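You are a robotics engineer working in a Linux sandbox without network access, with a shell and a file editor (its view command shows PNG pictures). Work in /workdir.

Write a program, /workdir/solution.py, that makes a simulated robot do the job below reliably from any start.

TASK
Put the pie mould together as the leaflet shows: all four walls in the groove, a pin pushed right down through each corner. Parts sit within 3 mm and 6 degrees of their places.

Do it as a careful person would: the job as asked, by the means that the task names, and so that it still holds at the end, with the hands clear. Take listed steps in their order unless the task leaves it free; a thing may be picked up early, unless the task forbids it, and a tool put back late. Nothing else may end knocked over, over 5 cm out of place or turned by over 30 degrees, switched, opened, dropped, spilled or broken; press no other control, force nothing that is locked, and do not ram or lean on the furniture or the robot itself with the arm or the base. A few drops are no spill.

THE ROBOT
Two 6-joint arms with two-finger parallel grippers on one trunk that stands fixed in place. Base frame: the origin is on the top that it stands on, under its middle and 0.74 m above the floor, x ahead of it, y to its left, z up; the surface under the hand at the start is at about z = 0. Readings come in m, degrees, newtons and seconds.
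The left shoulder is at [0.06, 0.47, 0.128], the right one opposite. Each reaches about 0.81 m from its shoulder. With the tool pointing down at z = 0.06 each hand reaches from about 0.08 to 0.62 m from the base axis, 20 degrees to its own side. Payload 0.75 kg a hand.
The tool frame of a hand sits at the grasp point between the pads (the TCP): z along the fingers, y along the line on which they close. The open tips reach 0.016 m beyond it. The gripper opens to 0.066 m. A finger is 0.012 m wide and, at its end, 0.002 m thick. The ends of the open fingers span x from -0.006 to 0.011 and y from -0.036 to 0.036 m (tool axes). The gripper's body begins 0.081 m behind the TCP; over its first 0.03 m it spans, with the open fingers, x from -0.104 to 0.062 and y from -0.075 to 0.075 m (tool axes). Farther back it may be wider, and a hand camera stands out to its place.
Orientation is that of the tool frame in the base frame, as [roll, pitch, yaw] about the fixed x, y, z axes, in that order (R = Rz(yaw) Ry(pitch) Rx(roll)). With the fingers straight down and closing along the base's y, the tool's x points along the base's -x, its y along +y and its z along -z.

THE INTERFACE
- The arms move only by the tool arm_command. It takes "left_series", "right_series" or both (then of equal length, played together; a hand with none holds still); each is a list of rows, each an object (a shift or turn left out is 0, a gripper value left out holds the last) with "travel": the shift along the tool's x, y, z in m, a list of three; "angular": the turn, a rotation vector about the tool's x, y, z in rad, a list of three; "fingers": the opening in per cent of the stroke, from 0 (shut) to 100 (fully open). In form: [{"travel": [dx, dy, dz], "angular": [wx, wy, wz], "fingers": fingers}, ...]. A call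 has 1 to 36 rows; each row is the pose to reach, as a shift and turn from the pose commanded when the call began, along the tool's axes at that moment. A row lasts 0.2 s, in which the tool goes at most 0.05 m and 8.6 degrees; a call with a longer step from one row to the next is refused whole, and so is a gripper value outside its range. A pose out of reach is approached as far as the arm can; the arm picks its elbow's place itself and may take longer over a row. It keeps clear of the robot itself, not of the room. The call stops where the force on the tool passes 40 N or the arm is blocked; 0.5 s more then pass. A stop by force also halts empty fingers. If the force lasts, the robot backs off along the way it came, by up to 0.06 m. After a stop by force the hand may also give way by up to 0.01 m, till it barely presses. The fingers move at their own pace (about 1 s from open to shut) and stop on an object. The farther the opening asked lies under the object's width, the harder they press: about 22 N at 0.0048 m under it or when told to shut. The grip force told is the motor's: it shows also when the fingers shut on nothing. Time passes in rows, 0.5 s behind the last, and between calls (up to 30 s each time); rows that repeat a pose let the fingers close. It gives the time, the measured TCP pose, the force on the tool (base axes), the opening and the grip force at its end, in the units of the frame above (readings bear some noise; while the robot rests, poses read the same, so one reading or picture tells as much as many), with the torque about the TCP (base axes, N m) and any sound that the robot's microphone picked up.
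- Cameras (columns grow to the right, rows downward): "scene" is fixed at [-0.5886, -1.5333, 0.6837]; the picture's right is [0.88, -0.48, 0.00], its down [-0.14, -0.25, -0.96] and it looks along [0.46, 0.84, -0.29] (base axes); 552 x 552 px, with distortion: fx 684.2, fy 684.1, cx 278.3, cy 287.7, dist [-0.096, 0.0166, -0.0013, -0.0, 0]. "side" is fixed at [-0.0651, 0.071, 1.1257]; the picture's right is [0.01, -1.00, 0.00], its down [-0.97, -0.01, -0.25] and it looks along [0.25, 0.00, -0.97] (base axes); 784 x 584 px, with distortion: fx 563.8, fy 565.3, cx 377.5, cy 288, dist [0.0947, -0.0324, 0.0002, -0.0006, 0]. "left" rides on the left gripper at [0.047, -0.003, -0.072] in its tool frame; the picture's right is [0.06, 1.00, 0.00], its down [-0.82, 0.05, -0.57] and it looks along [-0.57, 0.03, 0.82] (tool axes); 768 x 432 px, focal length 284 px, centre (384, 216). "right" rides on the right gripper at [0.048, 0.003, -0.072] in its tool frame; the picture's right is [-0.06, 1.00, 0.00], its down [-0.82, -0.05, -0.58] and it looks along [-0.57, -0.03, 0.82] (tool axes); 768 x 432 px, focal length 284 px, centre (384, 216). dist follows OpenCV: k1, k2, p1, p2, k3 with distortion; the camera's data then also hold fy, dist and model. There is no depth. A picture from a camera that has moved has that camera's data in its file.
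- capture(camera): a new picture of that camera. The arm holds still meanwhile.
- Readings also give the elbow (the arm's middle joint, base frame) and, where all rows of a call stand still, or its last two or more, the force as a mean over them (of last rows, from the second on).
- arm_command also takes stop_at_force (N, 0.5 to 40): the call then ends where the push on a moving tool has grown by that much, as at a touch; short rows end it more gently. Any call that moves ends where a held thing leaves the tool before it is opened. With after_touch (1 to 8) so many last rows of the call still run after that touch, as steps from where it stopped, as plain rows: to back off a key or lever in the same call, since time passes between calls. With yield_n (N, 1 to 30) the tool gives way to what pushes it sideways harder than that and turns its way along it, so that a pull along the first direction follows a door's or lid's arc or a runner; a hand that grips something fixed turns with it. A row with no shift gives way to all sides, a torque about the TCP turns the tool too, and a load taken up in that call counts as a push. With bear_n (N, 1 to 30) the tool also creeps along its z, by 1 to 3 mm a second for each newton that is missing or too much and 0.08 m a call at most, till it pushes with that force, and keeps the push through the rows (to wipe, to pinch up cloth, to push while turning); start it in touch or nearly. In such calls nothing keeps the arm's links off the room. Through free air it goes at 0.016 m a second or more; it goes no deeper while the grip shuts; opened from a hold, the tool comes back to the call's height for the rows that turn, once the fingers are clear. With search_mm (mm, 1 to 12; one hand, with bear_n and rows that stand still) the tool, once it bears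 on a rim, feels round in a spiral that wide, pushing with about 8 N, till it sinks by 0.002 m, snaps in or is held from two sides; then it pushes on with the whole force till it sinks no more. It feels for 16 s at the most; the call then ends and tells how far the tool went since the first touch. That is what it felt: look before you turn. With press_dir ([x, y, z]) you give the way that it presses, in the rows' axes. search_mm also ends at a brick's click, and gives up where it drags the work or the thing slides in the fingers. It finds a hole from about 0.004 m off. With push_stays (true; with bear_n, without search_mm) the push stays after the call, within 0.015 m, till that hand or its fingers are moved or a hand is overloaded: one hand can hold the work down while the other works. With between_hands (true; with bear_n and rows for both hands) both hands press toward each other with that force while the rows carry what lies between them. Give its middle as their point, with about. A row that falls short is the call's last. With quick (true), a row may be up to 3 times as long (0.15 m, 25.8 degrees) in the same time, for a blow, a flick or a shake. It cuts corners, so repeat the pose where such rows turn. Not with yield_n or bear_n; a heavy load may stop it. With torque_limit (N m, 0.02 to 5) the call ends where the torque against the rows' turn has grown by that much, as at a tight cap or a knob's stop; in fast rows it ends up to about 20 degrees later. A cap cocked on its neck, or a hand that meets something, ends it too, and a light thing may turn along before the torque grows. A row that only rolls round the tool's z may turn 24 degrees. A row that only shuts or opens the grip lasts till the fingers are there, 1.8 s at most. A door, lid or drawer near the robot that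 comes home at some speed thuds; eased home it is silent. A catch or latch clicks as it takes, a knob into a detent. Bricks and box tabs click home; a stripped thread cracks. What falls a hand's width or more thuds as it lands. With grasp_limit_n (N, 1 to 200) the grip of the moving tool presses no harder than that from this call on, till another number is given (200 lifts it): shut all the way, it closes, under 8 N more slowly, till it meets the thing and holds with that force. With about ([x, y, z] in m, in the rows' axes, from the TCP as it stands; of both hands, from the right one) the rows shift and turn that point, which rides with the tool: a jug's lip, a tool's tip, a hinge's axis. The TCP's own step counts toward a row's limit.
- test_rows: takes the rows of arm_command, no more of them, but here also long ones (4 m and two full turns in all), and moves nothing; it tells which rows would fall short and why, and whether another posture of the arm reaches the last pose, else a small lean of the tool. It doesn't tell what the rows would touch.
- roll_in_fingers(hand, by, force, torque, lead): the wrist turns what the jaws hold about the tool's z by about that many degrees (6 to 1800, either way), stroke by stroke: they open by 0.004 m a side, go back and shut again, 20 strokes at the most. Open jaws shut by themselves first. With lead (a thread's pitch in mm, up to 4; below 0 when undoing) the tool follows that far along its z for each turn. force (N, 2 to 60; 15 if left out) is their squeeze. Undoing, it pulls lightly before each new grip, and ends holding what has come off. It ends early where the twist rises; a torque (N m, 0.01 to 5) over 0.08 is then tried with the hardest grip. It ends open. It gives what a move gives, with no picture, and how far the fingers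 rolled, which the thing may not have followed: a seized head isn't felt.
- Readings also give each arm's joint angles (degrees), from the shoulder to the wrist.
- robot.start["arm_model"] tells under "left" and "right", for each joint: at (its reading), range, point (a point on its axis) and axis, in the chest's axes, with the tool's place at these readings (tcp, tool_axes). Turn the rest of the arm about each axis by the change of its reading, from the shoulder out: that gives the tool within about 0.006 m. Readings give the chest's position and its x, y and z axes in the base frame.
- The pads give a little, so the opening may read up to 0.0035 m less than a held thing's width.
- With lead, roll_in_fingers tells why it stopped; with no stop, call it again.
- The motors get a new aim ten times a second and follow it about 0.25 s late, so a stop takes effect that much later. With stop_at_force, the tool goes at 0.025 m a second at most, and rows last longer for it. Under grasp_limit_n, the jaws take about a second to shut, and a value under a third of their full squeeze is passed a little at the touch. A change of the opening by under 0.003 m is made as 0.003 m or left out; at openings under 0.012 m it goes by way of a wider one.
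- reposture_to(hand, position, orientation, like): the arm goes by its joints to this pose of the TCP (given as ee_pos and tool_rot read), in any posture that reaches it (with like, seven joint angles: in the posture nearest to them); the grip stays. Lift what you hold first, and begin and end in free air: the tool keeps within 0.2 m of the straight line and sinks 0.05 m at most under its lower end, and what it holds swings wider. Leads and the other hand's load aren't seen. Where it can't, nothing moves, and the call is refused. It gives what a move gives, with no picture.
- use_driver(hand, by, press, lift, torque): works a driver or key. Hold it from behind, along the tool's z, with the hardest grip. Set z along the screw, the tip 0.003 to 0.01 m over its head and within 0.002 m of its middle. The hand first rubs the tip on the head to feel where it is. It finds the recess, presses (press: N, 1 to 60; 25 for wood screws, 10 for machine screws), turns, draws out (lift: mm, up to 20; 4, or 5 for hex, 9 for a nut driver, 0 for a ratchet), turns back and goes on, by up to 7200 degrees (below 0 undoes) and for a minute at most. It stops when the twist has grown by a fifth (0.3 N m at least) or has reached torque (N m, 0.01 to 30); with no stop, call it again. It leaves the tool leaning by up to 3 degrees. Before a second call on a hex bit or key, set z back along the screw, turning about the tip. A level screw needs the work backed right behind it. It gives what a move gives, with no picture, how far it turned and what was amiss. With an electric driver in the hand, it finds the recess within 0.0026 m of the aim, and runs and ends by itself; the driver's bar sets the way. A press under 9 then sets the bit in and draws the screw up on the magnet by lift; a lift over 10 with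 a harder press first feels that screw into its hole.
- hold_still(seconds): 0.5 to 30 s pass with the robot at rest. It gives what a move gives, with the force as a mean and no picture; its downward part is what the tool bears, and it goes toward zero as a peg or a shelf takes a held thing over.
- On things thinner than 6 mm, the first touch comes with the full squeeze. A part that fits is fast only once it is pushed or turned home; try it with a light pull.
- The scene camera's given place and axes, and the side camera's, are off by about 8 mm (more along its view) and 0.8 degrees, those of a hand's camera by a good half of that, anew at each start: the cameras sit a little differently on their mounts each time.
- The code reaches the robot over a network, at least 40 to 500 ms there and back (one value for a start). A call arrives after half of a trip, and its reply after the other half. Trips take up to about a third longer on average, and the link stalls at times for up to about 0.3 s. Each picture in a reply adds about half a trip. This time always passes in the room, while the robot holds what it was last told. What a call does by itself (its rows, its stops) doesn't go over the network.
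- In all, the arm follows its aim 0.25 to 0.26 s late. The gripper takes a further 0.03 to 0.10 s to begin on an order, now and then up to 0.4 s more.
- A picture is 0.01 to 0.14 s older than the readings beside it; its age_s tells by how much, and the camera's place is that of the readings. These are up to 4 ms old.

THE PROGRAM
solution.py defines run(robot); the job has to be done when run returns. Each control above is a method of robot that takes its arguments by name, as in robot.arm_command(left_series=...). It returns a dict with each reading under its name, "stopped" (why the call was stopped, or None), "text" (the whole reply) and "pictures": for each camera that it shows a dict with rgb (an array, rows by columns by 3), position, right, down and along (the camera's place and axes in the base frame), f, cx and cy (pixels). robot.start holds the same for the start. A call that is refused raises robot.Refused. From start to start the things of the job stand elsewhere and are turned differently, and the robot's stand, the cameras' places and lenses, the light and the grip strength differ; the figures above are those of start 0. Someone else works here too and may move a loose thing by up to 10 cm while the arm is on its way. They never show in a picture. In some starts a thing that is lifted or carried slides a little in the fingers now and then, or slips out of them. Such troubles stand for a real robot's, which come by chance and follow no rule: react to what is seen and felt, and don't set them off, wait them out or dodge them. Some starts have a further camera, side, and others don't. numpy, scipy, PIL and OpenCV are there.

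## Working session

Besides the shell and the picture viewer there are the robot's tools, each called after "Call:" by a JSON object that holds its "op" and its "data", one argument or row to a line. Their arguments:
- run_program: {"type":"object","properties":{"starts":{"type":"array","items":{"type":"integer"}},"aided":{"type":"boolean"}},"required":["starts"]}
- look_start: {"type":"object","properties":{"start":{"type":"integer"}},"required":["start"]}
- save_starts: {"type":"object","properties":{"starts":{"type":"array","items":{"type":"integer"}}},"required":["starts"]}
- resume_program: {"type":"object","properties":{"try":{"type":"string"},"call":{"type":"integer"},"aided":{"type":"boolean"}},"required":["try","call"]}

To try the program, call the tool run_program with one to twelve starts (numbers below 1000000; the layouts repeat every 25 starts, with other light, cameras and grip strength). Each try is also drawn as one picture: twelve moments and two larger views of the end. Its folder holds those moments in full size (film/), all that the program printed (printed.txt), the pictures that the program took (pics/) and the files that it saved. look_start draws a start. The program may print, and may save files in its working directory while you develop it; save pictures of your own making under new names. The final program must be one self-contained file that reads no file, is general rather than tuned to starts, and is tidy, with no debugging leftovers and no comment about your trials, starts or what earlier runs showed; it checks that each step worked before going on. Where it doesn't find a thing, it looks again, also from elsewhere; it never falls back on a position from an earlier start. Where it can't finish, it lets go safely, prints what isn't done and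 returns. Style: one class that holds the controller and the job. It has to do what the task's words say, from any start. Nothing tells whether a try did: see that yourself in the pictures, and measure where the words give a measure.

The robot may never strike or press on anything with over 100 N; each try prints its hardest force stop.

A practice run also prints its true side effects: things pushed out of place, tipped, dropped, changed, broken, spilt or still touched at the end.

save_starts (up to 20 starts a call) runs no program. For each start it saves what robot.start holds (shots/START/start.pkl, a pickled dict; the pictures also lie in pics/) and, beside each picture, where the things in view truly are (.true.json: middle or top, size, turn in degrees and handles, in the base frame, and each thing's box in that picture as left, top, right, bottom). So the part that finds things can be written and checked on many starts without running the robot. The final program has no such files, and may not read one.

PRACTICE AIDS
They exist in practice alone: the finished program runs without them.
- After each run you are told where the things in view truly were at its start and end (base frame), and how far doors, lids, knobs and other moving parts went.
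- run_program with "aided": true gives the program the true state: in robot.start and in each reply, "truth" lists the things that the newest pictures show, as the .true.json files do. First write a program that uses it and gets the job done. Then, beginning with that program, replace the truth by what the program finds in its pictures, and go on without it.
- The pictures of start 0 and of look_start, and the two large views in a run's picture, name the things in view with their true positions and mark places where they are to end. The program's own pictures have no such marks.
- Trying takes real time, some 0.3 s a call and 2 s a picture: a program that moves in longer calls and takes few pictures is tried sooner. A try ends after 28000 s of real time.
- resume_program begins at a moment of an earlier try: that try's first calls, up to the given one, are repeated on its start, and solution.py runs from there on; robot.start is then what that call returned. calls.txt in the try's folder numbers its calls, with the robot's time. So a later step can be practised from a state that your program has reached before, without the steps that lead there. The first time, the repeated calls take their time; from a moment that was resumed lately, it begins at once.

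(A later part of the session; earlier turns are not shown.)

```bash
cd /workdir; cat src/a_geom.py src/b_shapes.py src/c_vision.py
```

```text
import math
from types import SimpleNamespace

import cv2
import numpy as np
from scipy.spatial.transform import Rotation

MM = 0.001
DEG = math.pi / 180
X, Y, Z = np.eye(3)
inv = np.linalg.inv
norm = np.linalg.norm


# ---------------------------------------------------------------- rigid motions

def turn(vector):
    return cv2.Rodrigues(np.asarray(vector, float))[0]


def turn_vector(rotation):
    return Rotation.from_matrix(rotation).as_rotvec()


def frame(position=(0, 0, 0), rotation=np.eye(3)):
    pose = np.eye(4)
    pose[:3, :3], pose[:3, 3] = rotation, position
    return pose


def level(x, y, z=0.0, yaw=0.0):
    return frame((x, y, z), turn(Z * yaw))


def motion(six):
    return frame(six[:3], turn(six[3:]))


def six_of(pose):
    return np.r_[pose[:3, 3], turn_vector(pose[:3, :3])]


def carry(pose, points):
    return np.asarray(points) @ pose[:3, :3].T + pose[:3, 3]


def yaw_of(pose):
    return math.atan2(pose[1, 0], pose[0, 0])


def wrap(angle, period=2 * math.pi):
    return (angle + period / 2) % period - period / 2


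def spread(shift, angle):
    """Standard deviations of a motion, from millimetres and degrees."""
    return np.r_[np.broadcast_to(shift, 3) * MM, np.broadcast_to(angle, 3) * DEG]


# ---------------------------------------------------------------- the parts, in millimetres

CORNER_X, CORNER_Y = 92.0, 37.0
GROOVE_FLOOR, BASE_TOP = 4.0, 14.0
WALL_HEIGHT, KNUCKLE_JOINT, KNUCKLE_RADIUS, MOUTH_RADIUS = 80.0, 45.0, 5.5, 4.25
RACK_TOP, RACK_SLOT = 12.0, 30.0
BLOCK_TOP, BLOCK_FLOOR, BLOCK_HOLES = 36.0, 6.0, (-67.5, -22.5, 22.5, 67.5)
PIN_POINT, PIN_SHAFT, PIN_EYE, EYE_RADIUS = 5.5, 78.0, 92.0, 12.0

# What an edge looks like from its inner side: less red than the table, lighter, darker, yellower, or just different.
SOLID, LIGHT, DARK, BRASS, ANY = range(5)
CHANNELS = np.array([(-0.6, 1.3, 0), (0, 0.5, 0.5), (-0.5, -0.3, -0.2), (0.3, 0.6, -1.2)], np.float32)


def edge(start, end, inward, kind, weight=1.0, step=3.0):
    """Samples of a straight edge, as rows of point, tangent, inward direction, kind and weight."""
    start, end = np.array(start, float), np.array(end, float)
    count = max(1, round(norm(end - start) / step))
    points = start + np.outer((np.arange(count) + 0.5) / count, end - start)
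    rest = np.r_[(end - start) / norm(end - start), inward, kind, weight]
    return np.c_[points * MM, np.tile(rest, (count, 1))]


def circle(centre, radius, kind, weight=1.0, count=14):
    angle = np.arange(count) * 2 * math.pi / count
    out = np.c_[np.cos(angle), np.sin(angle), 0 * angle]
    return np.c_[(centre + radius * out) * MM, np.cross(Z, out), -out, np.tile((kind, weight), (count, 1))]


def oblong(half_x, half_y, z, kind, weight=1.0, gap=0.0, centre=(0, 0), step=3.0):
    """The four edges of a level rectangle, stopping short of the corners by gap."""
    mid = np.r_[centre, z]
    return np.vstack([edge(mid + s * a * u - (b - gap) * v, mid + s * a * u + (b - gap) * v, -s * u, kind, weight, step)
                      for a, b, u, v in ((half_x, half_y, X, Y), (half_y, half_x, Y, X)) for s in (1, -1)])


def shape(bounds, edges=(), boxes=(), blocks=(), rods=(), eye=False, lean=frame()):
    """A box round it all; fixed edges; boxes that hide things; blocks, rods and a pin's eye, which show their outline."""
    boxes = np.array([*boxes, *blocks], float).reshape(-1, 2, 3) * MM
    return SimpleNamespace(edges=np.vstack([np.zeros((0, 11)), *edges]), blocks=blocks, rods=rods, eye=eye, boxes=boxes,
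                           bounds=bounds and np.array(bounds) * MM, lean=lean)


def base_shape():
    x, y, z = CORNER_X, CORNER_Y, BASE_TOP
    edges = [oblong(106, 51, GROOVE_FLOOR, SOLID), oblong(x - 3.9, y - 3.9, z, ANY, 0.6, 6),
             oblong(x + 8.2, y + 8.2, z, ANY, 0.3, 14, step=4)]
    for sx in (1, -1):
        for sy in (1, -1):
            edges.append(circle((sx * x, sy * y, z), MOUTH_RADIUS, DARK))
    return shape(((-106, -51, 0), (106, 51, z)), edges, [((-x - 8, -y - 8, 0), (x + 8, y + 8, z - 0.3))])


def wall_shape(half, low, high):
    """A wall standing on the middle of its lower edge, with a knuckle from low to high at each end."""
    end, top = half - 6.5, WALL_HEIGHT
    edges, rods, boxes = [], [], [((-end, -1.3, 0.3), (end, 1.3, top - 0.3))]
    for s in (1, -1):
        edges += [edge((-end, s * 1.5, top), (end, s * 1.5, top), -s * Y, ANY),
                  circle((s * half, 0, high), KNUCKLE_RADIUS, ANY, 0.8),
                  circle((s * half, 0, high), MOUTH_RADIUS, DARK, 1.2)]
        if high < top:
            edges.append(edge((s * end, -1.5, top), (s * end, 1.5, top), -s * X, ANY, 1.5, 1.5))
        bare = (high + 3, top) if high < top else (11, low - 3)
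        edges.append(edge((s * end, 0, bare[0]), (s * end, 0, bare[1]), -s * X, ANY, 0.15))
        rods.append((s * half, low, high, KNUCKLE_RADIUS, ANY, 0.3))
        boxes.append(((s * half - 4.2, -4.2, low), (s * half + 4.2, 4.2, high - 0.3)))
    edges.append(edge((2 - end, 0, 0), (end - 2, 0, 0), Z, ANY, 0.3))
    return shape(((-half - 5, -4, 0), (half + 5, 4, top)), edges, boxes, rods=rods)


def rack_shape(half, rail):
    rails = [((-rail, y + a, RACK_TOP), (rail, y + b, 28.5)) for y in (RACK_SLOT, -RACK_SLOT) for a, b in ((-9, -2), (2, 9))]
    return shape(((-half, -60, 0), (half, 60, 28.5)), boxes=rails, blocks=[((-half, -60, 0), (half, 60, RACK_TOP))])


def block_shape():
    holes = [oblong(3.2, 3.2, BLOCK_TOP, DARK, 0.6, 0.6, (x, 0), 2.5) for x in BLOCK_HOLES]
    body = ((-90, -30, 0), (90, 30, BLOCK_TOP))
    return shape(body, holes, blocks=[body])


def pin_shape():
    """A pin standing on its point, its eye in the x-z plane."""
    boxes = [((-1.3, -1.3, 8), (1.3, 1.3, PIN_SHAFT)), ((-3.7, -3.7, PIN_SHAFT + 0.3), (3.7, 3.7, PIN_SHAFT + 2.5)),
             ((-11, -1.2, PIN_EYE - 4), (-9, 1.2, PIN_EYE + 4)), ((9, -1.2, PIN_EYE - 4), (11, 1.2, PIN_EYE + 4))]
    return shape(((-12, -4, 0), (12, 4, PIN_EYE + EYE_RADIUS)), [circle((0, 0, PIN_SHAFT + 1.5), 5.0, BRASS, 0.6, 12)], boxes,
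                 rods=[(0, PIN_POINT, PIN_SHAFT, 2.0, BRASS, 1.0)], eye=True)


def leaflet_shape():
    """The leaning board of the leaflet, over the middle of its footprint."""
    lean, rim = frame((0, -0.008, 0.133), turn(X * 62 * DEG)), oblong(210, 148.5, 0, LIGHT, step=6)
    rim[:, :9] = np.c_[carry(lean, rim[:, :3]), rim[:, 3:6] @ lean[:3, :3].T, rim[:, 6:9] @ lean[:3, :3].T]
    return shape(((-210, -148.5, -4), (210, 148.5, 0)), [rim], lean=lean)


def finger_shape():
    """The outline of the fully open fingers as the hand's own camera sees it, in the tool frame."""
    lines = (((7.4, 33.05, 14.7), (-0.6, 33.05, 14.8), Y, 2.5, 1.0), ((-2.9, 33.5, 10.2), (-19.7, 38.05, -37.5), Y, 1.0, 2.5),
             ((9.0, 36.0, 12.6), (16.35, 50.5, -22.7), -X, 1.0, 2.0))
    return shape(None, [edge(np.multiply(a, side), np.multiply(b, side), inward * side, DARK, weight, step)
                  for a, b, inward, weight, step in lines for side in ((1, 1, 1), (1, -1, 1))])


SHAPES = {'fingers': finger_shape(), 'base': base_shape(), 'narrow rack': rack_shape(43, 28.3), 'wide rack': rack_shape(95, 80),
          'pin block': block_shape(), 'short wall': wall_shape(CORNER_Y, 10.5, KNUCKLE_JOINT),
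          'long wall': wall_shape(CORNER_X, KNUCKLE_JOINT + 0.5, WALL_HEIGHT), 'pin': pin_shape(),
          'leaflet': leaflet_shape()}


def cap(centre, way, eye, weight):
    """The half circle in which a brass rod that runs that way is seen to end."""
    side = np.cross(way, eye - centre)
    ahead = np.cross(eye - centre, side)
    angle = np.radians([-60, -30, 0, 30, 60])[:, None]
    out = np.cos(angle) * ahead / norm(ahead) + np.sin(angle) * side / norm(side)
    tangent = np.cross(out, eye - centre) / norm(eye - centre)
    return np.c_[(centre + 2 * out) * MM, tangent, -out, np.tile((BRASS, weight), (5, 1))]


def outline(model, eye):
    """All edge samples of a shape for a camera at eye, given in the shape's frame."""
    rows, eye = [model.edges], eye / MM
    for corners in np.array(model.blocks, float).reshape(-1, 2, 3):
        facing = np.array([eye < corners[0], eye > corners[1]])
        for axis in range(3):
            a, b = (axis + 1) % 3, (axis + 2) % 3
            for i in (0, 1):
                for j in (0, 1):
                    if facing[i, a] != facing[j, b]:
                        ends = corners.copy()
                        ends[:, a], ends[:, b] = corners[i, a], corners[j, b]
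                        rows.append(edge(*ends, corners.mean(0) - ends.mean(0), SOLID))
    for x, low, high, radius, kind, weight in model.rods:
        toward = (eye - x * X) * (1, 1, 0)
        side = np.cross(Z, toward) / max(norm(toward), 1e-6)
        for s in (1, -1):
            foot = x * X + s * radius * side
            rows.append(edge(foot + low * Z, foot + high * Z, -s * side, kind, weight))
    if model.eye:
        angle = np.radians(np.arange(-55, 236, 12))
        out = np.c_[np.cos(angle), 0 * angle, np.sin(angle)]
        core, tangent = PIN_EYE * Z + (EYE_RADIUS - 2) * out, np.cross(Y, out)
        side = np.cross(tangent, eye - core)
        side /= norm(side, axis=1)[:, None]
        for s in (1, -1):
            rows.append(np.c_[(core + 2 * s * side) * MM, tangent, -s * side, np.tile((BRASS, 0.7), (len(core), 1))])
        rows.append(cap(PIN_POINT * Z, -Z, eye, 3.0))
        span = eye[[0, 2]] - (0, PIN_EYE)
        if abs(eye[1]) < 0.2 * norm(span):
            for s in (1, -1):
                angle = math.atan2(span[1], span[0]) + s * math.acos(min(1, (EYE_RADIUS - 2) / norm(span)))
                out = np.array([math.cos(angle), 0, math.sin(angle)])
                rows.append(cap(PIN_EYE * Z + (EYE_RADIUS - 2) * out, out, eye, 1.0))
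    return np.vstack(rows)


# ---------------------------------------------------------------- fitting shapes to pictures

EDGE_TRUST = 1.5


def make_view(picture):
    """A picture made ready for measuring: undistorted, with the dark arms and fingers masked."""
    rgb, f = np.ascontiguousarray(picture['rgb'][..., :3], np.uint8), picture['f']
    focal, centre = np.array([f, picture.get('fy', f)]), np.array([picture['cx'], picture['cy']]) - 0.5
    if picture.get('dist') is not None:
        matrix = np.array([[focal[0], 0, centre[0]], [0, focal[1], centre[1]], [0, 0, 1]])
        rgb = cv2.undistort(rgb, matrix, np.array(picture['dist'], float))
    image = cv2.GaussianBlur(rgb.astype(np.float32), (0, 0), 0.6)
    peak = image.max(2)
    dark = (peak < 0.33 * np.percentile(peak, 80)).astype(np.uint8)
    _, patch, sizes, _ = cv2.connectedComponentsWithStats(cv2.morphologyEx(dark, cv2.MORPH_OPEN, np.ones((13, 13), np.uint8)))
    bulk = ((sizes[patch, cv2.CC_STAT_AREA] > 2500) & (patch > 0)).astype(np.uint8)
    dark &= cv2.dilate(bulk, np.ones((21, 21), np.uint8))
    axes = Rotation.from_matrix(np.array([picture['right'], picture['down'], picture['along']], float).T).as_matrix()
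    return SimpleNamespace(image=image, focal=focal, centre=centre, pose=frame(picture['position'], axes), maps=None,
                           dark=dark, blocked=cv2.dilate(dark, np.ones((5, 5), np.uint8)))


def pixels(view, points):
    return points[..., :2] / np.maximum(points[..., 2:], 1e-3) * view.focal + view.centre


def rays(view, uv):
    uv = np.asarray(uv, float)
    return np.concatenate([(uv - view.centre) / view.focal, np.ones(uv.shape[:-1] + (1,))], -1)


def sample(image, uv):
    uv = uv.astype(np.float32)
    return cv2.remap(image, uv[..., 0], uv[..., 1], cv2.INTER_LINEAR, borderMode=cv2.BORDER_REPLICATE)


def in_sight(view, uv, margin=3):
    height, width = view.blocked.shape
    inside = ((uv > margin) & (uv < (width - 1 - margin, height - 1 - margin))).all(-1)
    at = np.clip(np.rint(uv), 0, (width - 1, height - 1)).astype(int)
    return inside & (view.blocked[at[..., 1], at[..., 0]] == 0)


def hidden(points, scene):
    """Which points (camera frame) lie behind a box of the scene, a list of (name, pose in the camera frame)."""
    result = np.zeros(len(points), bool)
    for name, pose in scene:
        boxes, back = SHAPES[name].boxes, inv(pose)
        way = points @ back[:3, :3].T + 1e-12
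        reach = (boxes[None] - back[:3, 3]) / way[:, None, None]
        enter, leave = reach.min(2).max(2), reach.max(2).min(2)
        result |= ((enter < leave) & (leave > 0) & (enter < 1 - 0.7 * MM / norm(points, axis=1)[:, None])).any(1)
    return result


def samples_of(view, pose, members, others):
    """The unhidden edge samples of members, a list of (name, pose within pose), and how they move with pose."""
    placed = [(name, pose @ within) for name, within in members]
    rows = []
    for name, at in placed:
        row = outline(SHAPES[name], inv(at)[:3, 3])
        rows.append(np.c_[carry(at, row[:, :3]), row[:, 3:6] @ at[:3, :3].T, row[:, 6:9] @ at[:3, :3].T, row[:, 9:]])
    rows = np.vstack(rows)
    rows = rows[(rows[:, 2] > 0.02) & (np.abs(pixels(view, rows[:, :3]) - view.centre) < view.centre + 40).all(1)]
    rows = rows[~hidden(rows[:, :3], placed + others)]
    points = rows[:, :3]
    lens = (np.eye(3)[:2] - (points[:, :2] / points[:, 2:])[..., None] * Z) * view.focal[:, None] / points[:, 2:, None]
    along, inward = np.einsum('nkc,nc->nk', lens, rows[:, 3:6]), np.einsum('nkc,nc->nk', lens, rows[:, 6:9])
    length = norm(along, axis=1) + 1e-9
    normal = along[:, ::-1] * (1, -1) / length[:, None]
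    normal *= np.where((normal * inward).sum(1) < 0, -1, 1)[:, None]
    shift = lens @ pose[:3, :3]
    return SimpleNamespace(uv=pixels(view, points), normal=normal, kind=rows[:, 9].astype(int),
                           weight=rows[:, 10] * np.clip(length * MM, 0.1, 1.0),
                           slope=np.concatenate([shift, np.cross(carry(inv(pose), points)[:, None], shift)], 2))


def contrast(step, kind):
    """How much a colour step across an edge (samples, places, 3) looks like that kind of edge."""
    signed = np.einsum('npc,nc->np', step, CHANNELS[np.minimum(kind, BRASS)])
    return np.where((kind == ANY)[:, None], norm(step, axis=2) * 0.6, signed)


def find_edges(view, found, reach):
    """For each sample the offset along its normal to the likeliest edge, and that edge's clearness from 0 to 1."""
    if not len(found.uv):
        return np.zeros(0), np.zeros(0)
    places = np.arange(-reach - 1.5, reach + 1.51, 0.5)
    line = found.uv[:, None] + places[None, :, None] * found.normal[:, None]
    along = found.normal[:, None, ::-1] * (1, -1)
    profile = (sample(view.image, line - along) + sample(view.image, line) + sample(view.image, line + along)) / 3
    response, places = contrast(profile[:, 2:] - profile[:, :-2], found.kind), places[1:-1]
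    before, middle, after = response[:, :-2], response[:, 1:-1], response[:, 2:]
    clear = np.where((middle >= before) & (middle > after) & in_sight(view, line[:, 2:-2]),
                     np.clip((middle - 2) / (np.abs(middle) + 6), 0, 1), 0)
    best = (clear * np.exp(-(places[1:-1] / reach) ** 2)).argmax(1)
    a, b, c = (values[np.arange(len(best)), best] for values in (before, middle, after))
    offset = places[1:-1][best] + 0.5 * np.clip(0.5 * (a - c) / np.minimum(a - 2 * b + c, -1e-6), -0.5, 0.5)
    return offset, clear[np.arange(len(best)), best]


def edge_maps(view):
    """Half-size maps of how near each kind of edge lies, for 12 directions and three degrees of blur."""
    if view.maps is None:
        free = (1 - view.blocked).astype(np.float32)
        slopes = [[cv2.Sobel(view.image @ channel, -1, dx, 1 - dx, scale=1 / 8) * free for dx in (1, 0)]
                  for channel in CHANNELS]
        maps = np.array([[cv2.dilate(gx * math.cos(a) + gy * math.sin(a), np.ones((2, 2), np.uint8), anchor=(0, 0))[::2, ::2]
                          for a in np.arange(12) * math.pi / 6] for gx, gy in slopes])
        maps = np.clip((maps - 2) / (np.abs(maps) + 8), 0, 1)
        either = maps[:BRASS].max(0)
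        maps = np.array([*maps, np.maximum(either, np.roll(either, 6, 0))])
        maps = (maps * 255).astype(np.uint8).reshape(60, *maps.shape[2:])
        view.maps = [np.array([np.maximum(cv2.blur(cv2.dilate(m, np.ones((size, size), np.uint8)), (size, size)),
                                          view.blocked[::2, ::2] * 70) for m in maps]) for size in (5, 3, 1)]
    return view.maps


def rough_guesses(view, found, root, count):
    """The best few distinct motions, in units of the prior, from a random search over it."""
    random = np.random.default_rng(0)
    pick = random.random(len(found.uv)) * len(found.uv) < 260
    slope, weight = found.slope[pick] @ root, found.weight[pick]
    flat = slope.reshape(-1, 6)
    layer = found.kind[pick] * 12 + np.rint(np.arctan2(*found.normal[pick].T[::-1]) * 6 / math.pi).astype(int) % 12
    power, modes = np.linalg.eigh(flat.T @ flat / len(flat))
    swarm = random.normal(size=(5000, 6))
    swarm[0] = 0
    for blur, jitter in ((0, 4.0), (0, 2.5), (1, 1.5), (1, 1.0), (2, 0.0)):
        maps = edge_maps(view)[blur]
        limit = np.array(maps.shape[:0:-1]) - 1
        at = np.clip(np.rint((found.uv[pick] + np.tensordot(swarm, slope, (1, 2))) / 2 - 0.25), 0, limit).astype(np.int32)
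        inside = ((at > 0) & (at < limit)).all(2)
        score = np.where(inside, maps[layer, at[..., 1], at[..., 0]], 70) @ weight / 255 - 0.7 * (swarm ** 2).sum(1)
        swarm = swarm[np.argsort(-score)[:80]]
        if jitter:
            step = np.minimum(jitter / np.sqrt(np.maximum(power, 1e-9)), 0.5)
            swarm = np.r_[swarm, np.repeat(swarm, 20, 0) + (random.normal(size=(1600, 6)) * step) @ modes.T * 0.7]
    chosen = []
    for guess in swarm:
        if len(chosen) < count and all(np.sqrt(np.mean((flat @ (guess - other)) ** 2)) > 1.5 for other in chosen):
            chosen.append(guess)
    return chosen


def polish(view, pose, members, others, root, x, reaches):
    """Robust least squares on the distances between sampled and seen edges."""
    for reach in reaches:
        found = samples_of(view, pose @ motion(root @ x), members, others)
        offset, clear = find_edges(view, found, reach)
        rows, step = np.einsum('nkp,nk->np', found.slope, found.normal) @ root, 0 * x
        for _ in range(6):
            trust = clear * found.weight / (1 + ((offset - rows @ step) / (0.3 * reach)) ** 2) * EDGE_TRUST / reach
            firmness = rows.T @ (rows * trust[:, None]) + np.eye(6)
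            step = np.linalg.solve(firmness, rows.T @ (trust * offset) - x)
        x = x + step
    visible = found.weight * in_sight(view, found.uv)
    seen = visible.sum()
    match = (visible * clear * np.exp(-((offset - rows @ step) / 1.1) ** 2)).sum() / max(seen, 1e-6)
    return SimpleNamespace(x=x, pose=pose @ motion(root @ x), cover=root @ inv(firmness) @ root.T, seen=seen, match=match,
                           score=(match - 0.25) * seen - 1.5 * x @ x)


def fit(view, pose, members, others, cover):
    """Where a rigid group lies that is expected at pose (camera frame), give or take a motion of covariance cover."""
    root = np.linalg.cholesky(cover + 1e-12 * np.eye(6))
    found = samples_of(view, pose, members, others)
    starts = [np.zeros(6)] + (rough_guesses(view, found, root, 3) if len(found.uv) else [])
    best = max((polish(view, pose, members, others, root, x, (4, 3, 2)) for x in starts), key=lambda result: result.score)
    return polish(view, pose, members, others, root, best.x, (2, 1.5, 1.5))


# ---------------------------------------------------------------- searching the table

def colour_map(view, wooden):
    """From -1 to 1: how much each pixel looks like wood (or else like steel or paper) rather than the red table."""
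    logs = np.log(cv2.blur(view.image, (3, 3)) + 8)
    thing = np.clip((logs[..., 1] - logs[..., 0] + 0.5) / 0.12, -1, 1)
    yellow = np.clip((logs[..., 0] - logs[..., 2] - 0.42) / 0.12, -1, 1)
    return np.minimum(thing, 0.45 + 0.55 * (yellow if wooden else -yellow)) * (1 - view.blocked)


def likely_places(view, camera, model, xs, ys, yaws, count):
    """The level poses, best first with their scores, at which a shape's colour fills its outline and ends there."""
    (_, _, low), (half_x, half_y, high) = SHAPES[model].bounds
    z = max((low + high) / 2, high - 0.02)
    inside = np.array([(a * (half_x - 0.01), b * (half_y - 0.01), z) for a in np.linspace(-1, 1, 7) for b in (-1, -0.33, 0.33, 1)])
    ring = oblong(half_x / MM + 16, half_y / MM + 16, z / MM, 0, step=(half_x + half_y) / MM / 7)[:, :3]
    points = carry(SHAPES[model].lean, np.vstack([inside, ring]))
    weights = np.r_[np.full(len(inside), 0.55 / len(inside)), np.full(len(ring), -0.45 / len(ring))]
    colours, back = colour_map(view, model not in ('base', 'leaflet')), inv(camera)
    cells = np.array([(x, y, 0) for x in xs for y in ys])
    centres, scores = carry(back, cells).astype(np.float32), []
    for yaw in yaws:
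        uv = pixels(view, centres[:, None] + (points @ (back[:3, :3] @ turn(Z * yaw)).T).astype(np.float32)).astype(np.float32)
        scores.append(cv2.remap(colours, uv[..., 0], uv[..., 1], cv2.INTER_NEAREST) @ weights)
    scores, places = np.array(scores), []
    for _ in range(count):
        i, j = np.unravel_index(scores.argmax(), scores.shape)
        places.append((level(*cells[j], yaws[i]), scores[i, j]))
        scores[np.ix_(np.abs(wrap(yaws - yaws[i], math.pi)) < 25 * DEG, norm(cells - cells[j], axis=1) < 0.03)] = -1
    return places
```

```bash
cd /workdir; cat src/d_arm.py src/e_core.py
```

```text
# ---------------------------------------------------------------- the arms

SHOULDERS = {'left': np.array([0.06, 0.47, 0.128]), 'right': np.array([0.06, -0.47, 0.128])}
UPPER_ARM, FOREARM, HAND_LENGTH = np.array([0.06, 0, 0.3]), 0.3, 0.1997
JOINT_LIMITS = np.radians([(-175, -104, 2, -175, -105, -175), (175, 70, 178, 175, 126, 175)])


def links(hand, q):
    """The frames of the elbow, the wrist and the tool for six joint angles."""
    upper = turn(Z * q[0]) @ turn(Y * q[1])
    elbow = frame(SHOULDERS[hand] + upper @ UPPER_ARM, upper @ turn(Y * q[2]))
    wrist = elbow @ frame(Z * FOREARM, turn(Z * q[3]) @ turn(Y * q[4]))
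    return elbow, wrist, wrist @ level(0, 0, HAND_LENGTH, q[5])


def forward(hand, q):
    return links(hand, q)[2]


def backward(hand, pose):
    """The joint angles for a tool pose, elbow up and wrist bent down; the nearest stretch if it is out of reach."""
    wrist = pose[:3, 3] - HAND_LENGTH * pose[:3, 2] - SHOULDERS[hand]
    span, upper, crook = norm(wrist), norm(UPPER_ARM), math.atan2(UPPER_ARM[0], UPPER_ARM[2])
    bend = math.acos(np.clip((span ** 2 - upper ** 2 - FOREARM ** 2) / (2 * upper * FOREARM), -1, 1))
    lean = math.atan2(norm(wrist[:2]), wrist[2]) - math.atan2(FOREARM * math.sin(bend), upper + FOREARM * math.cos(bend))
    waist = math.atan2(wrist[1], wrist[0])
    rest = (turn(Z * waist) @ turn(Y * (lean + bend))).T @ pose[:3, :3]
    return np.array([waist, lean - crook, bend + crook, math.atan2(rest[1, 2], rest[0, 2]),
                     math.acos(np.clip(rest[2, 2], -1, 1)), math.atan2(rest[2, 1], -rest[2, 0])])


def friction_band(hand, q):
    """How far each joint's aim may differ from its angle before it moves; the shoulder's grows with the reach."""
    reach = norm((forward(hand, q)[:3, 3] - SHOULDERS[hand])[:2])
    return np.radians([0.25, 0.05 + 1.25 * reach, 0.45, 0.08, 0.06, 0.2])


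def eased(steps):
    """Shares of a way in about that many even steps, with a gentle end."""
    sizes = np.r_[np.ones(int(steps) + 1), 0.6, 0.25]
    return np.cumsum(sizes) / sizes.sum()


def pointing_down(position, yaw=0.0, tilt=0.0):
    """A tool pose with the camera behind the fingers, which face yaw and are tilted forward."""
    return frame(position, turn(Z * yaw) @ turn(-Y * tilt) @ np.diag([-1.0, 1.0, -1.0]))


def hand_balls(opening):
    """Balls (centre and radius, tool frame) that hold the gripper and a margin round it."""
    half = opening / MM / 2
    sided = np.array([(3, half + 1, 10, 10), (0, half + 8, -15, 20), (0, half + 10, -45, 30), (0, 45, -100, 42)])
    middle = [(-75, 0, -115, 50), (50, 0, -90, 38), (0, 0, -150, 60), (0, 0, -210, 60)]
    return np.vstack([sided, sided * (1, -1, 1, 1), middle]) * MM


def crowding(poses, balls, obstacles):
    """For each pose, a cost for how deep its balls reach into obstacles, each a pose, a box and a rounding."""
    centres = np.einsum('...ij,mj->...mi', poses[..., :3, :3], balls[:, :3]) + poses[..., None, :3, 3]
    cost = np.zeros(poses.shape[:-2])
    for pose, (low, high), rounding in obstacles:
        local = carry(inv(pose), centres)
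        depth = balls[:, 3] + rounding - norm(local - np.clip(local, low, high), axis=-1)
        cost += (np.maximum(depth.max(-1), 0) / (10 * MM)) ** 2
    return cost


def strain(hand, poses):
    """For each tool pose, a cost that passes 1 as the arm nears full stretch, its own waist or the end of its roll."""
    wrist = poses[..., :3, 3] - HAND_LENGTH * poses[..., :3, 2] - SHOULDERS[hand]
    span, radius = norm(wrist, axis=-1), norm(wrist[..., :2], axis=-1)
    facing = -poses[..., :2, 0] / norm(poses[..., :2, 0], axis=-1, keepdims=True)
    roll = np.arccos(np.clip((facing * wrist[..., :2]).sum(-1) / radius, -1, 1))
    excess = np.array([(span - 0.55) / 0.025, (0.13 - radius) / 0.03, (roll - 135 * DEG) / (15 * DEG)])
    return (np.maximum(excess, 0) ** 2).sum(0) + 0.03 * roll


ROBOT_PARTS = [(frame(), (-0.1 * Z, 0.03 * Z), 0.052), (frame(0.06 * Z, turn(-17 * DEG * Y)), (0 * Z, 0.7 * Z), 0.024),
               *[(frame(shoulder * (1, 1, 0)), (0 * Z, 0.14 * Z), 0.05) for shoulder in SHOULDERS.values()]]


# ---------------------------------------------------------------- the controller and the job

HANDS = ('left', 'right')
OTHER = {'left': 'right', 'right': 'left'}
STATIONS = ('base', 'wide rack', 'pin block', 'narrow rack')
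STROKE, HELD_WIDTH = 0.066, (0.0012, 0.006)
JOINT_ERROR = np.radians([1.5, 1.5, 2, 2.5, 2.5, 2.5])
POSTURE_ERROR = spread(1.3, 0.7)
STATION_ERROR = spread((25, 25, 0.1), (0.05, 0.05, 5))
NUDGE = spread((2, 2, 0), (0, 0, 1.2))
SLIDE = spread((2, 0.3, 2), (0.5, 2, 0.5))

HALF_TURN = level(0, 0, 0, math.pi)

# Where each kind of part is kept and where it belongs (a wall's y points out of the mould), and how it is handled.
KINDS = {
    'short wall': SimpleNamespace(
        store='narrow rack', slots=[level(0, s * RACK_SLOT * MM, RACK_TOP * MM) for s in (1, -1)],
        seats=[level(s * CORNER_X * MM, 0, GROOVE_FLOOR * MM, -s * math.pi / 2) for s in (1, -1)],
        play=spread((1.5, 0.5, 0.2), (1.5, 0.2, 1)), grasp=(0, 0, 0.078), opening=0.034, draw=0.06, hover=0.05),
    'long wall': SimpleNamespace(
        store='wide rack', slots=[level(0, s * RACK_SLOT * MM, RACK_TOP * MM) for s in (1, -1)],
        seats=[level(0, s * CORNER_Y * MM, GROOVE_FLOOR * MM, (1 - s) * math.pi / 2) for s in (1, -1)],
        play=spread((1.5, 0.5, 0.2), (1.5, 0.2, 0.5)), grasp=(-0.05, 0, 0.078), opening=0.034, draw=0.06, hover=0.092),
    'pin': SimpleNamespace(
        store='pin block', slots=[level(x * MM, 0, BLOCK_FLOOR * MM) for x in BLOCK_HOLES],
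        seats=[level(a * CORNER_X * MM, b * CORNER_Y * MM, BLOCK_FLOOR * MM) for a, b in ((1, 1), (-1, -1), (1, -1), (-1, 1))],
        play=spread((1, 1, 0.2), (2, 2, 5)), grasp=(-0.0045, 0, 0.099), opening=0.025, draw=0.05, hover=0.092)}
TILTS = np.radians([0, 10, 20])

SIDES = {'left': 1, 'right': -1}
RESTS = {hand: pointing_down((0.28, side * 0.47, 0.3)) for hand, side in SIDES.items()}
LOOKOUTS = [(hand, pointing_down((x, side * y, z), -side * yaw * DEG))
            for x, y, z, yaw in ((0.15, 0.33, 0.34, 80), (0.17, 0.17, 0.32, 75), (0.24, 0.28, 0.33, 25), (0.13, 0.3, 0.3, 125))
            for hand, side in SIDES.items()]


class MouldJob:
    """Keeps one joint estimate of the arms' errors and of all things' poses, and builds the mould with it."""

    def __init__(self, robot):
        self.robot = robot
        self.things, self.mean, self.cover = {}, np.zeros(0), np.zeros((0, 0))
        self.arms, self.hands, self.seated, self.mislaid = {}, {}, {}, set()
        for hand in HANDS:
            arm = self.arms[hand] = SimpleNamespace(load=None, opening=STROKE)
            self.read(hand, robot.start)
            arm.aim, arm.leads = arm.q, np.outer((-1, 1), friction_band(hand, arm.q))
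            self.attach(hand + ' joints', None, frame(), JOINT_ERROR)
            self.attach(hand, hand + ' joints', frame(), POSTURE_ERROR)
            self.attach(hand + ' fingers', hand, frame(), np.zeros(6))

    # ------------------------------------------------------------ the estimate

    def attach(self, name, parent, within, sigma, model=None, pivot=None):
        """Say that a thing lies at a pose within its parent, give or take a motion about the pivot."""
        if name not in self.things:
            self.things[name] = SimpleNamespace(at=np.arange(6) + len(self.mean), model=model)
            self.mean, self.cover = np.pad(self.mean, (0, 6)), np.pad(self.cover, (0, 6))
        thing = self.things[name]
        thing.parent, thing.before = parent, within if pivot is None else pivot
        thing.after = inv(thing.before) @ within
        self.mean[thing.at] = self.cover[thing.at] = self.cover[:, thing.at] = 0
        self.doubt(name, sigma)

    def doubt(self, name, sigma):
        at = self.things[name].at
        self.cover[at, at] += sigma ** 2

    def pose(self, name, state=None):
        if name is None:
            return frame()
        state, thing = self.mean if state is None else state, self.things[name]
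        if name.endswith(' joints'):
            hand = name.split()[0]
            return forward(hand, self.arms[hand].q + state[thing.at])
        return self.pose(thing.parent, state) @ thing.before @ motion(state[thing.at]) @ thing.after

    def between(self, origin, name, state=None):
        return inv(self.pose(origin, state)) @ self.pose(name, state)

    def lineage(self, name):
        return [] if name is None else [name] + self.lineage(self.things[name].parent)

    def sensitivity(self, origin, name):
        """How the pose of a thing, seen from another, changes with the state."""
        back, slope = inv(self.between(origin, name)), np.zeros((6, len(self.mean)))
        for link in set(self.lineage(origin)) ^ set(self.lineage(name)):
            for index in self.things[link].at:
                state = self.mean.copy()
                state[index] += 1e-4
                slope[:, index] = six_of(back @ self.between(origin, name, state)) / 1e-4
        return slope

    def observe(self, view, name, group=(), least=0.33):
        """Fit a thing, with a group of things that go with it, to a view; take the result in if it matches well."""
        pose, slope = self.between(view.camera, name), self.sensitivity(view.camera, name)
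        expected = slope @ self.cover @ slope.T + np.diag(spread(0.1, 0.04) ** 2)
        members = [(self.things[member].model, self.between(name, member)) for member in (name, *group)]
        others = [(thing.model, self.between(view.camera, other)) for other, thing in self.things.items()
                  if thing.model and other != name and other not in group]
        result = fit(view, pose, members, others, expected)
        result.good = result.match >= least and result.seen >= 8
        if result.good:
            gain = self.cover @ slope.T @ inv(expected)
            for _ in range(3):
                self.mean += gain @ six_of(inv(self.between(view.camera, name)) @ result.pose)
            self.cover -= gain @ (expected - result.cover) @ gain.T
        return result

    # ------------------------------------------------------------ the cameras

    def look(self, camera):
        view = make_view(self.robot.capture(camera=camera)['pictures'][camera])
        view.camera = camera + ' camera'
        if view.camera not in self.things:
            if camera in HANDS:
                mount = inv(forward(camera, self.arms[camera].q)) @ view.pose
                self.attach(view.camera, camera, mount, spread((4, 4, 9), 0.5))
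            else:
                self.attach(view.camera, None, view.pose, spread((6, 6, 12), 0.8))
        return view

    def calibrate(self, hand):
        """Find how the camera sits on the hand from the outline of the open fingers."""
        view = self.look(hand)
        view.blocked[:] = 0
        self.things[hand + ' fingers'].model = 'fingers'
        return self.observe(view, hand + ' fingers', least=0.5).good

    # ------------------------------------------------------------ moving

    def read(self, hand, reply):
        arm = self.arms[hand]
        rotation = Rotation.from_euler('xyz', reply[hand + '_tool_rot'], degrees=True).as_matrix()
        arm.q = backward(hand, frame(reply[hand + '_ee_pos'], rotation))
        arm.width, arm.force = reply[hand + '_width'], np.array(reply[hand + '_force'])

    def command(self, hand, aims, opening=None):
        """Send rows of joint aims, and let the hand's own error fade with the way that it went."""
        arm, rows = self.arms[hand], []
        back, before = inv(forward(hand, arm.aim)), arm.q
        arm.opening = arm.opening if opening is None else opening
        for aim in aims:
            step = six_of(back @ forward(hand, aim)).tolist()
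            rows.append({'travel': step[:3], 'angular': step[3:], 'fingers': min(100.0, 100 * arm.opening / STROKE)})
        reply = self.robot.arm_command(**{hand + '_series': rows})
        self.read(hand, reply)
        arm.aim = arm.q + arm.leads.mean(0) if reply['stopped'] else aims[-1]
        kept, at = math.exp(-norm(arm.q - before) / 0.8), self.things[hand].at
        self.mean[at] *= kept
        self.cover[at] *= kept
        self.cover[:, at] *= kept
        self.doubt(hand, POSTURE_ERROR * math.sqrt(1 - kept ** 2) + spread(0.05, 0.03))
        if arm.load and arm.width < HELD_WIDTH[0]:
            raise RuntimeError(f'{arm.load} has slipped out of the fingers')
        return not reply['stopped']

    def joints_for(self, hand, pose):
        """The joint readings at which the tool truly has a pose."""
        own = motion(self.mean[self.things[hand].at])
        return backward(hand, pose @ inv(own)) - self.mean[self.things[hand + ' joints'].at]

    def follow(self, hand, path, opening=None, free=True):
        """Go through joint readings, leading each joint by its friction. In free air, learn the leads from the miss."""
        arm, aims, joints = self.arms[hand], [self.arms[hand].aim], np.arange(6)
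        anchor, lead, way = arm.q, arm.aim - arm.q, np.zeros(6, int)
        widening = friction_band(hand, path[-1]) - friction_band(hand, arm.q)
        arm.leads = arm.leads + np.outer((-1, 1), widening)
        moved, far = np.zeros(6, bool), np.abs(path[-1] - arm.q) > 1.5 * DEG
        for q in path:
            going = np.abs(q - anchor) > 0.06 * DEG
            way, anchor, moved = np.where(going, q > anchor, way), np.where(going, q, anchor), moved | going
            lead = np.where(going, arm.leads[way, joints], lead)
            step = six_of(inv(forward(hand, aims[-1])) @ forward(hand, q + lead))
            aims.extend(np.linspace(aims[-1], q + lead, 2 + int(max(norm(step[:3]) / 0.042, norm(step[3:]) / (7.5 * DEG))))[1:])
        calls = np.array_split(aims[1:], math.ceil((len(aims) - 1) / 36))
        if not all(self.command(hand, rows, opening) for rows in calls):
            return False
        if free and np.abs(arm.q - path[-1]).max() < 3 * DEG:
            band = friction_band(hand, arm.q)
            arm.leads[way, joints] = np.where(moved, arm.aim - arm.q, arm.leads[way, joints])
            middle = arm.leads[way, joints] - (2 * way - 1) * band
            arm.leads = np.where(far, middle + np.outer((-1, 1), band), arm.leads)
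            drift = arm.leads.mean(0) - np.clip(arm.leads.mean(0), -2 * DEG, 2 * DEG)
            arm.aim, arm.leads = arm.aim - drift, arm.leads - drift
        return True

    def line(self, hand, goal, pace=0.02):
        """Joint readings along a straight line of the tool, at most pace apart."""
        start = self.pose(hand)
        shift, swing = goal[:3, 3] - start[:3, 3], turn_vector(goal[:3, :3] @ start[:3, :3].T)
        return [self.joints_for(hand, frame(start[:3, 3] + share * shift, turn(share * swing) @ start[:3, :3]))
                for share in eased(max(norm(shift) / pace, norm(swing) / (6 * DEG)))]

    def miss(self, hand, goal, reach=0.0):
        """How far the tool is from a goal: the shift of a point reach beyond it, and 100 mm for each radian."""
        error = inv(goal) @ self.pose(hand)
        return norm(carry(error, Z * reach) - Z * reach) + 0.05 * norm(turn_vector(error[:3, :3]))

    def settle(self, hand, goal, within=1.0 * MM, reach=0.0, pace=0.02, opening=None):
        """Go straight to a pose in free air, and correct till the readings put the tool there."""
        for _ in range(5):
            if not self.follow(hand, self.line(hand, goal, pace), opening):
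                return False
            if self.miss(hand, goal, reach) < within:
                return True
        return False

    def trim(self, hand, goal, point, within=0.4 * MM):
        """Bring a point of the tool frame over its place at the goal, and the tool to its heading, by the wrist alone."""
        def error(pose):
            return np.r_[(carry(pose, point) - carry(goal, point))[:2], 0.05 * turn_vector(pose[:3, :3] @ goal[:3, :3].T)[2]]

        arm = self.arms[hand]
        for _ in range(4):
            now = self.pose(hand)
            if norm(error(now)) < within:
                return True
            back = inv(forward(hand, arm.q))
            slope = np.array([error(now @ back @ forward(hand, arm.q + step)) - error(now) for step in np.eye(6)[3:] * 1e-4])
            change = np.r_[0, 0, 0, np.linalg.solve(slope.T / 1e-4, -error(now))]
            self.follow(hand, [arm.q + share * change for share in eased(0)])
        return norm(error(self.pose(hand))) < 2 * within

    def grip(self, hand, opening, rows=4):
        self.command(hand, [self.arms[hand].aim] * rows, opening)
```

```bash
cd /workdir; cat src/f_plan.py src/g_find.py
```

```text
    # ------------------------------------------------------------ planning

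    def obstacles(self, without=()):
        loads = [arm.load for arm in self.arms.values()]
        return ROBOT_PARTS + [(self.pose(name) @ SHAPES[thing.model].lean, SHAPES[thing.model].bounds, 0.0)
                              for name, thing in self.things.items()
                              if thing.model not in (None, 'fingers') and name not in loads and name not in without]

    def balls(self, hand):
        """The balls of a gripper and of the lower edge of what it holds."""
        arm = self.arms[hand]
        balls = hand_balls(arm.opening)
        if arm.load:
            (low, _, _), (high, _, _) = SHAPES[self.things[arm.load].model].bounds
            points = carry(self.between(hand, arm.load), np.outer(np.linspace(low, high, 9), X))
            balls = np.vstack([balls, np.c_[points, np.full(len(points), 0.025)]])
        return balls

    def travel(self, hand, goal, opening=None):
        """Swing to a pose, over or round whatever is in the way."""
        start, end = backward(hand, self.pose(hand)), backward(hand, goal)
        length = max(norm(self.pose(hand)[:3, 3] - goal[:3, 3]) / 0.022, np.abs(end - start).max() / (6 * DEG))
        shares = np.sin(np.linspace(0, math.pi / 2, int(length * 1.3) + 4)[1:]) ** 2
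        plain = np.array([forward(hand, start + share * (end - start)) for share in shares])
        arch = np.sin(shares * math.pi)[:, None] ** 0.6
        inward = (SHOULDERS[hand] - plain[:, :3, 3]) * (1, 1, 0)
        ways = [(lift, pull) for lift in (0, 0.02, 0.04, 0.07, 0.11) for pull in (0, 0.15, 0.3)]
        routes = np.array([plain] * len(ways))
        for route, (lift, pull) in zip(routes, ways):
            route[:, :3, 3] += arch * (lift * Z + pull * inward)
        costs = (crowding(routes, self.balls(hand), self.obstacles()) + strain(hand, routes)).sum(1) + np.dot(ways, (10, 3))
        return self.follow(hand, [self.joints_for(hand, pose) for pose in routes[costs.argmin()]], opening)

    def park(self, hand):
        """Bring a hand back to its own side, clear of the other's work."""
        if self.miss(hand, RESTS[hand]) > 0.06:
            self.travel(hand, RESTS[hand])

    def awkwardness(self, hand, places, kind, obstacles):
        """For places of a part, the cost of holding it there and above: axes for the tilt and the side are added."""
        holds = np.array([[side @ pointing_down(kind.grasp, 0, tilt) for side in (frame(), HALF_TURN)] for tilt in TILTS])
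        low = places[..., None, None, :, :] @ holds
        high, balls = frame(kind.hover * Z) @ low, hand_balls(kind.opening)
        costs = strain(hand, high) + crowding(low, balls, obstacles) + crowding(high, balls, obstacles)
        return costs + TILTS[:, None] * 0.6, holds

    def choose_grasp(self, hand, part, seat):
        """The tool's pose on a part that suits both where the part is and where it goes."""
        kind, obstacles = KINDS[self.things[part].model], self.obstacles([part])
        here, holds = self.awkwardness(hand, self.pose(part), kind, obstacles)
        there, _ = self.awkwardness(hand, self.pose('base') @ seat, kind, obstacles)
        costs = here + there.min(1, keepdims=True)
        return holds[np.unravel_index(costs.argmin(), costs.shape)]

    def site_costs(self, sites):
        """How hard it would be to build the mould with its base at each of these poses."""
        obstacles, costs = self.obstacles(self.family('base')), 0
        for model, kind in KINDS.items():
            seated, _ = self.awkwardness(self.hands[model], sites[:, None] @ np.array(kind.seats), kind, obstacles)
            costs = costs + seated.min((2, 3)).max(1)
        return costs

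    def family(self, name):
        return [name] + [other for other, thing in self.things.items() if thing.parent == name and thing.model]

    def plan_slide(self):
        """The hand, its pose on the base's lip and the base's way to a better site; None if it lies well enough."""
        start, obstacles = self.pose('base'), self.obstacles(self.family('base'))
        best, plan = self.site_costs(start[None])[0] - 0.5, None
        if best < 0.5:
            return None
        x, y, yaw = start[0, 3], start[1, 3], yaw_of(start)
        moves = np.array([(to_x - x, to_y - y, swing) for to_x in np.arange(0.1, max(x, 0.2) + 0.01, 0.015)
                          for to_y in np.arange(-0.09, 0.091, 0.015) for swing in np.radians(np.arange(-90, 91, 10))])
        sites = np.array([level(x + dx, y + dy, 0, yaw + swing) for dx, dy, swing in moves])
        rim = oblong(106, 51, 7, 0, step=20)[:, :3]
        rim = np.c_[np.vstack([rim, np.array([(a * 106, b * 51, 7) for a in (1, -1) for b in (1, -1)]) * MM]), np.full(len(rim) + 4, 0.016)]
        costs = self.site_costs(sites) + 3 * crowding(sites, rim, obstacles) + 3 * norm(moves[:, :2], axis=1) + 0.3 * np.abs(moves[:, 2])
        shares, allowed = np.linspace(0, 1, 37), crowding(start, rim, obstacles)
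        lips = np.array([side @ pointing_down((0, -0.0435, 0.021), facing) for side in (frame(), HALF_TURN) for facing in (0, math.pi)])
        for index in np.argsort(costs)[:60]:
            dx, dy, swing = moves[index]
            for bow, timing in [(bow, timing) for bow in (0, 0.03, 0.06) for timing in (1, 0.5, 2)]:
                way = np.array([level(x + s * dx + bow * math.sin(s * math.pi), y + s * dy, 0, yaw + swing * s ** timing) for s in shares])
                cost = costs[index] + 3 * max(crowding(way, rim, obstacles).max() - allowed, 0) + 3 * bow
                for hand in [hand for hand in HANDS if cost < best and not self.arms[hand].load]:
                    held = way[:, None] @ lips
                    effort = (strain(hand, frame(0.03 * Z) @ held) + crowding(held, hand_balls(0.01), obstacles)).max(0)
                    if cost + 0.5 * effort.min() < best:
                        best, plan = cost + 0.5 * effort.min(), (hand, lips[effort.argmin()], way)
        return plan

    # ------------------------------------------------------------ finding things

    def contents(self, station):
        """The shapes that make up a station, with their poses in it; a store not seen before is taken to be full."""
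        if station in self.things:
            return [(self.things[name].model, self.between(station, name)) for name in self.family(station)]
        return [(station, frame())] + [(model, slot) for model, kind in KINDS.items() if kind.store == station for slot in kind.slots]

    def search(self, view, station, known, xs, ys, yaws=np.radians(np.arange(0, 180, 7.5))):
        """The best fit of a station to a view, anywhere on a grid that the known stations leave free; or None."""
        camera, slope = self.pose(view.camera), self.sensitivity(view.camera, None)
        others = [(model, self.between(view.camera, name) @ within) for name in known for model, within in self.contents(name)]
        others += [(self.things[arm.load].model, self.between(view.camera, arm.load)) for arm in self.arms.values() if arm.load]
        tilt = math.sqrt(np.trace(slope[3:5] @ self.cover @ slope[3:5].T) / 2) / DEG
        results = []
        for place, colour in likely_places(view, camera, station, xs, ys, yaws, 4):
            if colour > 0.35 and all(norm((self.pose(name) - place)[:2, 3]) > 0.07 for name in known):
                ray = inv(place)[:3] @ camera[:, 3]
                height = np.r_[0, 0, 1, place[1, 3], -place[0, 3], 0] @ slope
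                depth = np.r_[ray / ray[2], 0, 0, 0] * math.sqrt(height @ self.cover @ height)
                cover = np.diag(spread((10, 10, 0.5), (tilt, tilt, 5)) ** 2) + np.outer(depth, depth)
                result = fit(view, inv(camera) @ place, self.contents(station), others, cover)
                seen = camera @ result.pose
                foot = camera[:3, 3] + (seen - camera)[:3, 3] * camera[2, 3] / (camera - seen)[2, 3]
                result.place, result.merit = level(*foot[:2], 0, yaw_of(seen)), colour + result.match
                results += [result] if result.match > 0.33 and result.seen > 40 else []
        return max(results, key=lambda result: result.merit, default=None)

    def put_on_table(self, station, place):
        """Enter a station at a place, the same way round as before, or for the first time with all its parts."""
        if station in self.things:
            place = max((place, place @ HALF_TURN), key=lambda pose: np.trace(pose[:2, :2].T @ self.pose(station)[:2, :2]))
        parts = [] if station in self.things else self.contents(station)[1:]
        self.attach(station, None, place, STATION_ERROR, station)
        for number, (model, slot) in enumerate(parts):
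            self.attach(f'{model} {number + 1}', station, slot, KINDS[model].play, model)

    def views(self):
        """Views of the table: from the side camera, where there is one, and then from ever more lookouts of the hands."""
        if 'side' in self.robot.start['pictures']:
            yield self.look('side')
        for hand, lookout in LOOKOUTS:
            self.park(OTHER[hand])
            self.travel(hand, lookout, None if self.arms[hand].load else STROKE)
            yield self.look(hand)

    def find(self, stations, cameras=()):
        """Look until these stations are found and these cameras have been used; be less choosy with each view."""
        missing, unused, best = list(stations), {camera + ' camera' for camera in cameras}, {}
        for hand in HANDS:
            self.park(hand)
        for count, view in enumerate(self.views()):
            known = [name for name in STATIONS if name in self.things and name not in missing]
            for name in known:
                self.observe(view, name, self.family(name)[1:], 0.45)
            found = {name: self.search(view, name, known, np.arange(-0.1, 0.44, 0.01), np.arange(-0.5, 0.5, 0.01)) for name in missing}
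            for name in sorted(filter(found.get, found), key=lambda name: -found[name].merit):
                place = found[name].place
                if found[name].merit > 1.3 - 0.05 * count and all(norm((self.pose(other) - place)[:2, 3]) > 0.07 for other in known):
                    self.put_on_table(name, place)
                    if self.observe(view, name, self.family(name)[1:]).good:
                        missing.remove(name)
                        known.append(name)
            leaflet = self.search(view, 'leaflet', [], np.arange(0.3, 0.6, 0.01), np.arange(-0.35, 0.35, 0.01),
                                  np.radians(np.arange(-130, -49, 4))) if cameras else None
            if leaflet and leaflet.merit > best.get('leaflet', 0.9):
                best['leaflet'] = leaflet.merit
                self.attach('leaflet', None, leaflet.place, np.zeros(6), 'leaflet')
            unused.discard(view.camera)
            if not missing and not unused:
                return
        raise RuntimeError('not found: ' + ', '.join(missing))

    def locate(self, view, station):
        """Observe a station on arriving over it. It may have been moved meanwhile: then find it anew and start over."""
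        before, group = self.pose(station), self.family(station)[1:]
        steps = np.arange(-0.12, 0.125, 0.008)
        found = self.search(view, station, [name for name in STATIONS if name != station], before[0, 3] + steps, before[1, 3] + steps)
        self.doubt(station, NUDGE)
        if self.observe(view, station, group, max(0.33, found.match - 0.08 if found else 0)).good:
            return
        if found and found.merit > 1.1:
            self.put_on_table(station, found.place)
            if self.observe(view, station, group).good:
                if norm((self.pose(station) - before)[:2, 3]) < 0.015:
                    return
                raise RuntimeError(f'the {station} has been moved')
        self.mislaid.add(station)
        raise RuntimeError(f'the {station} is not where it was')
```

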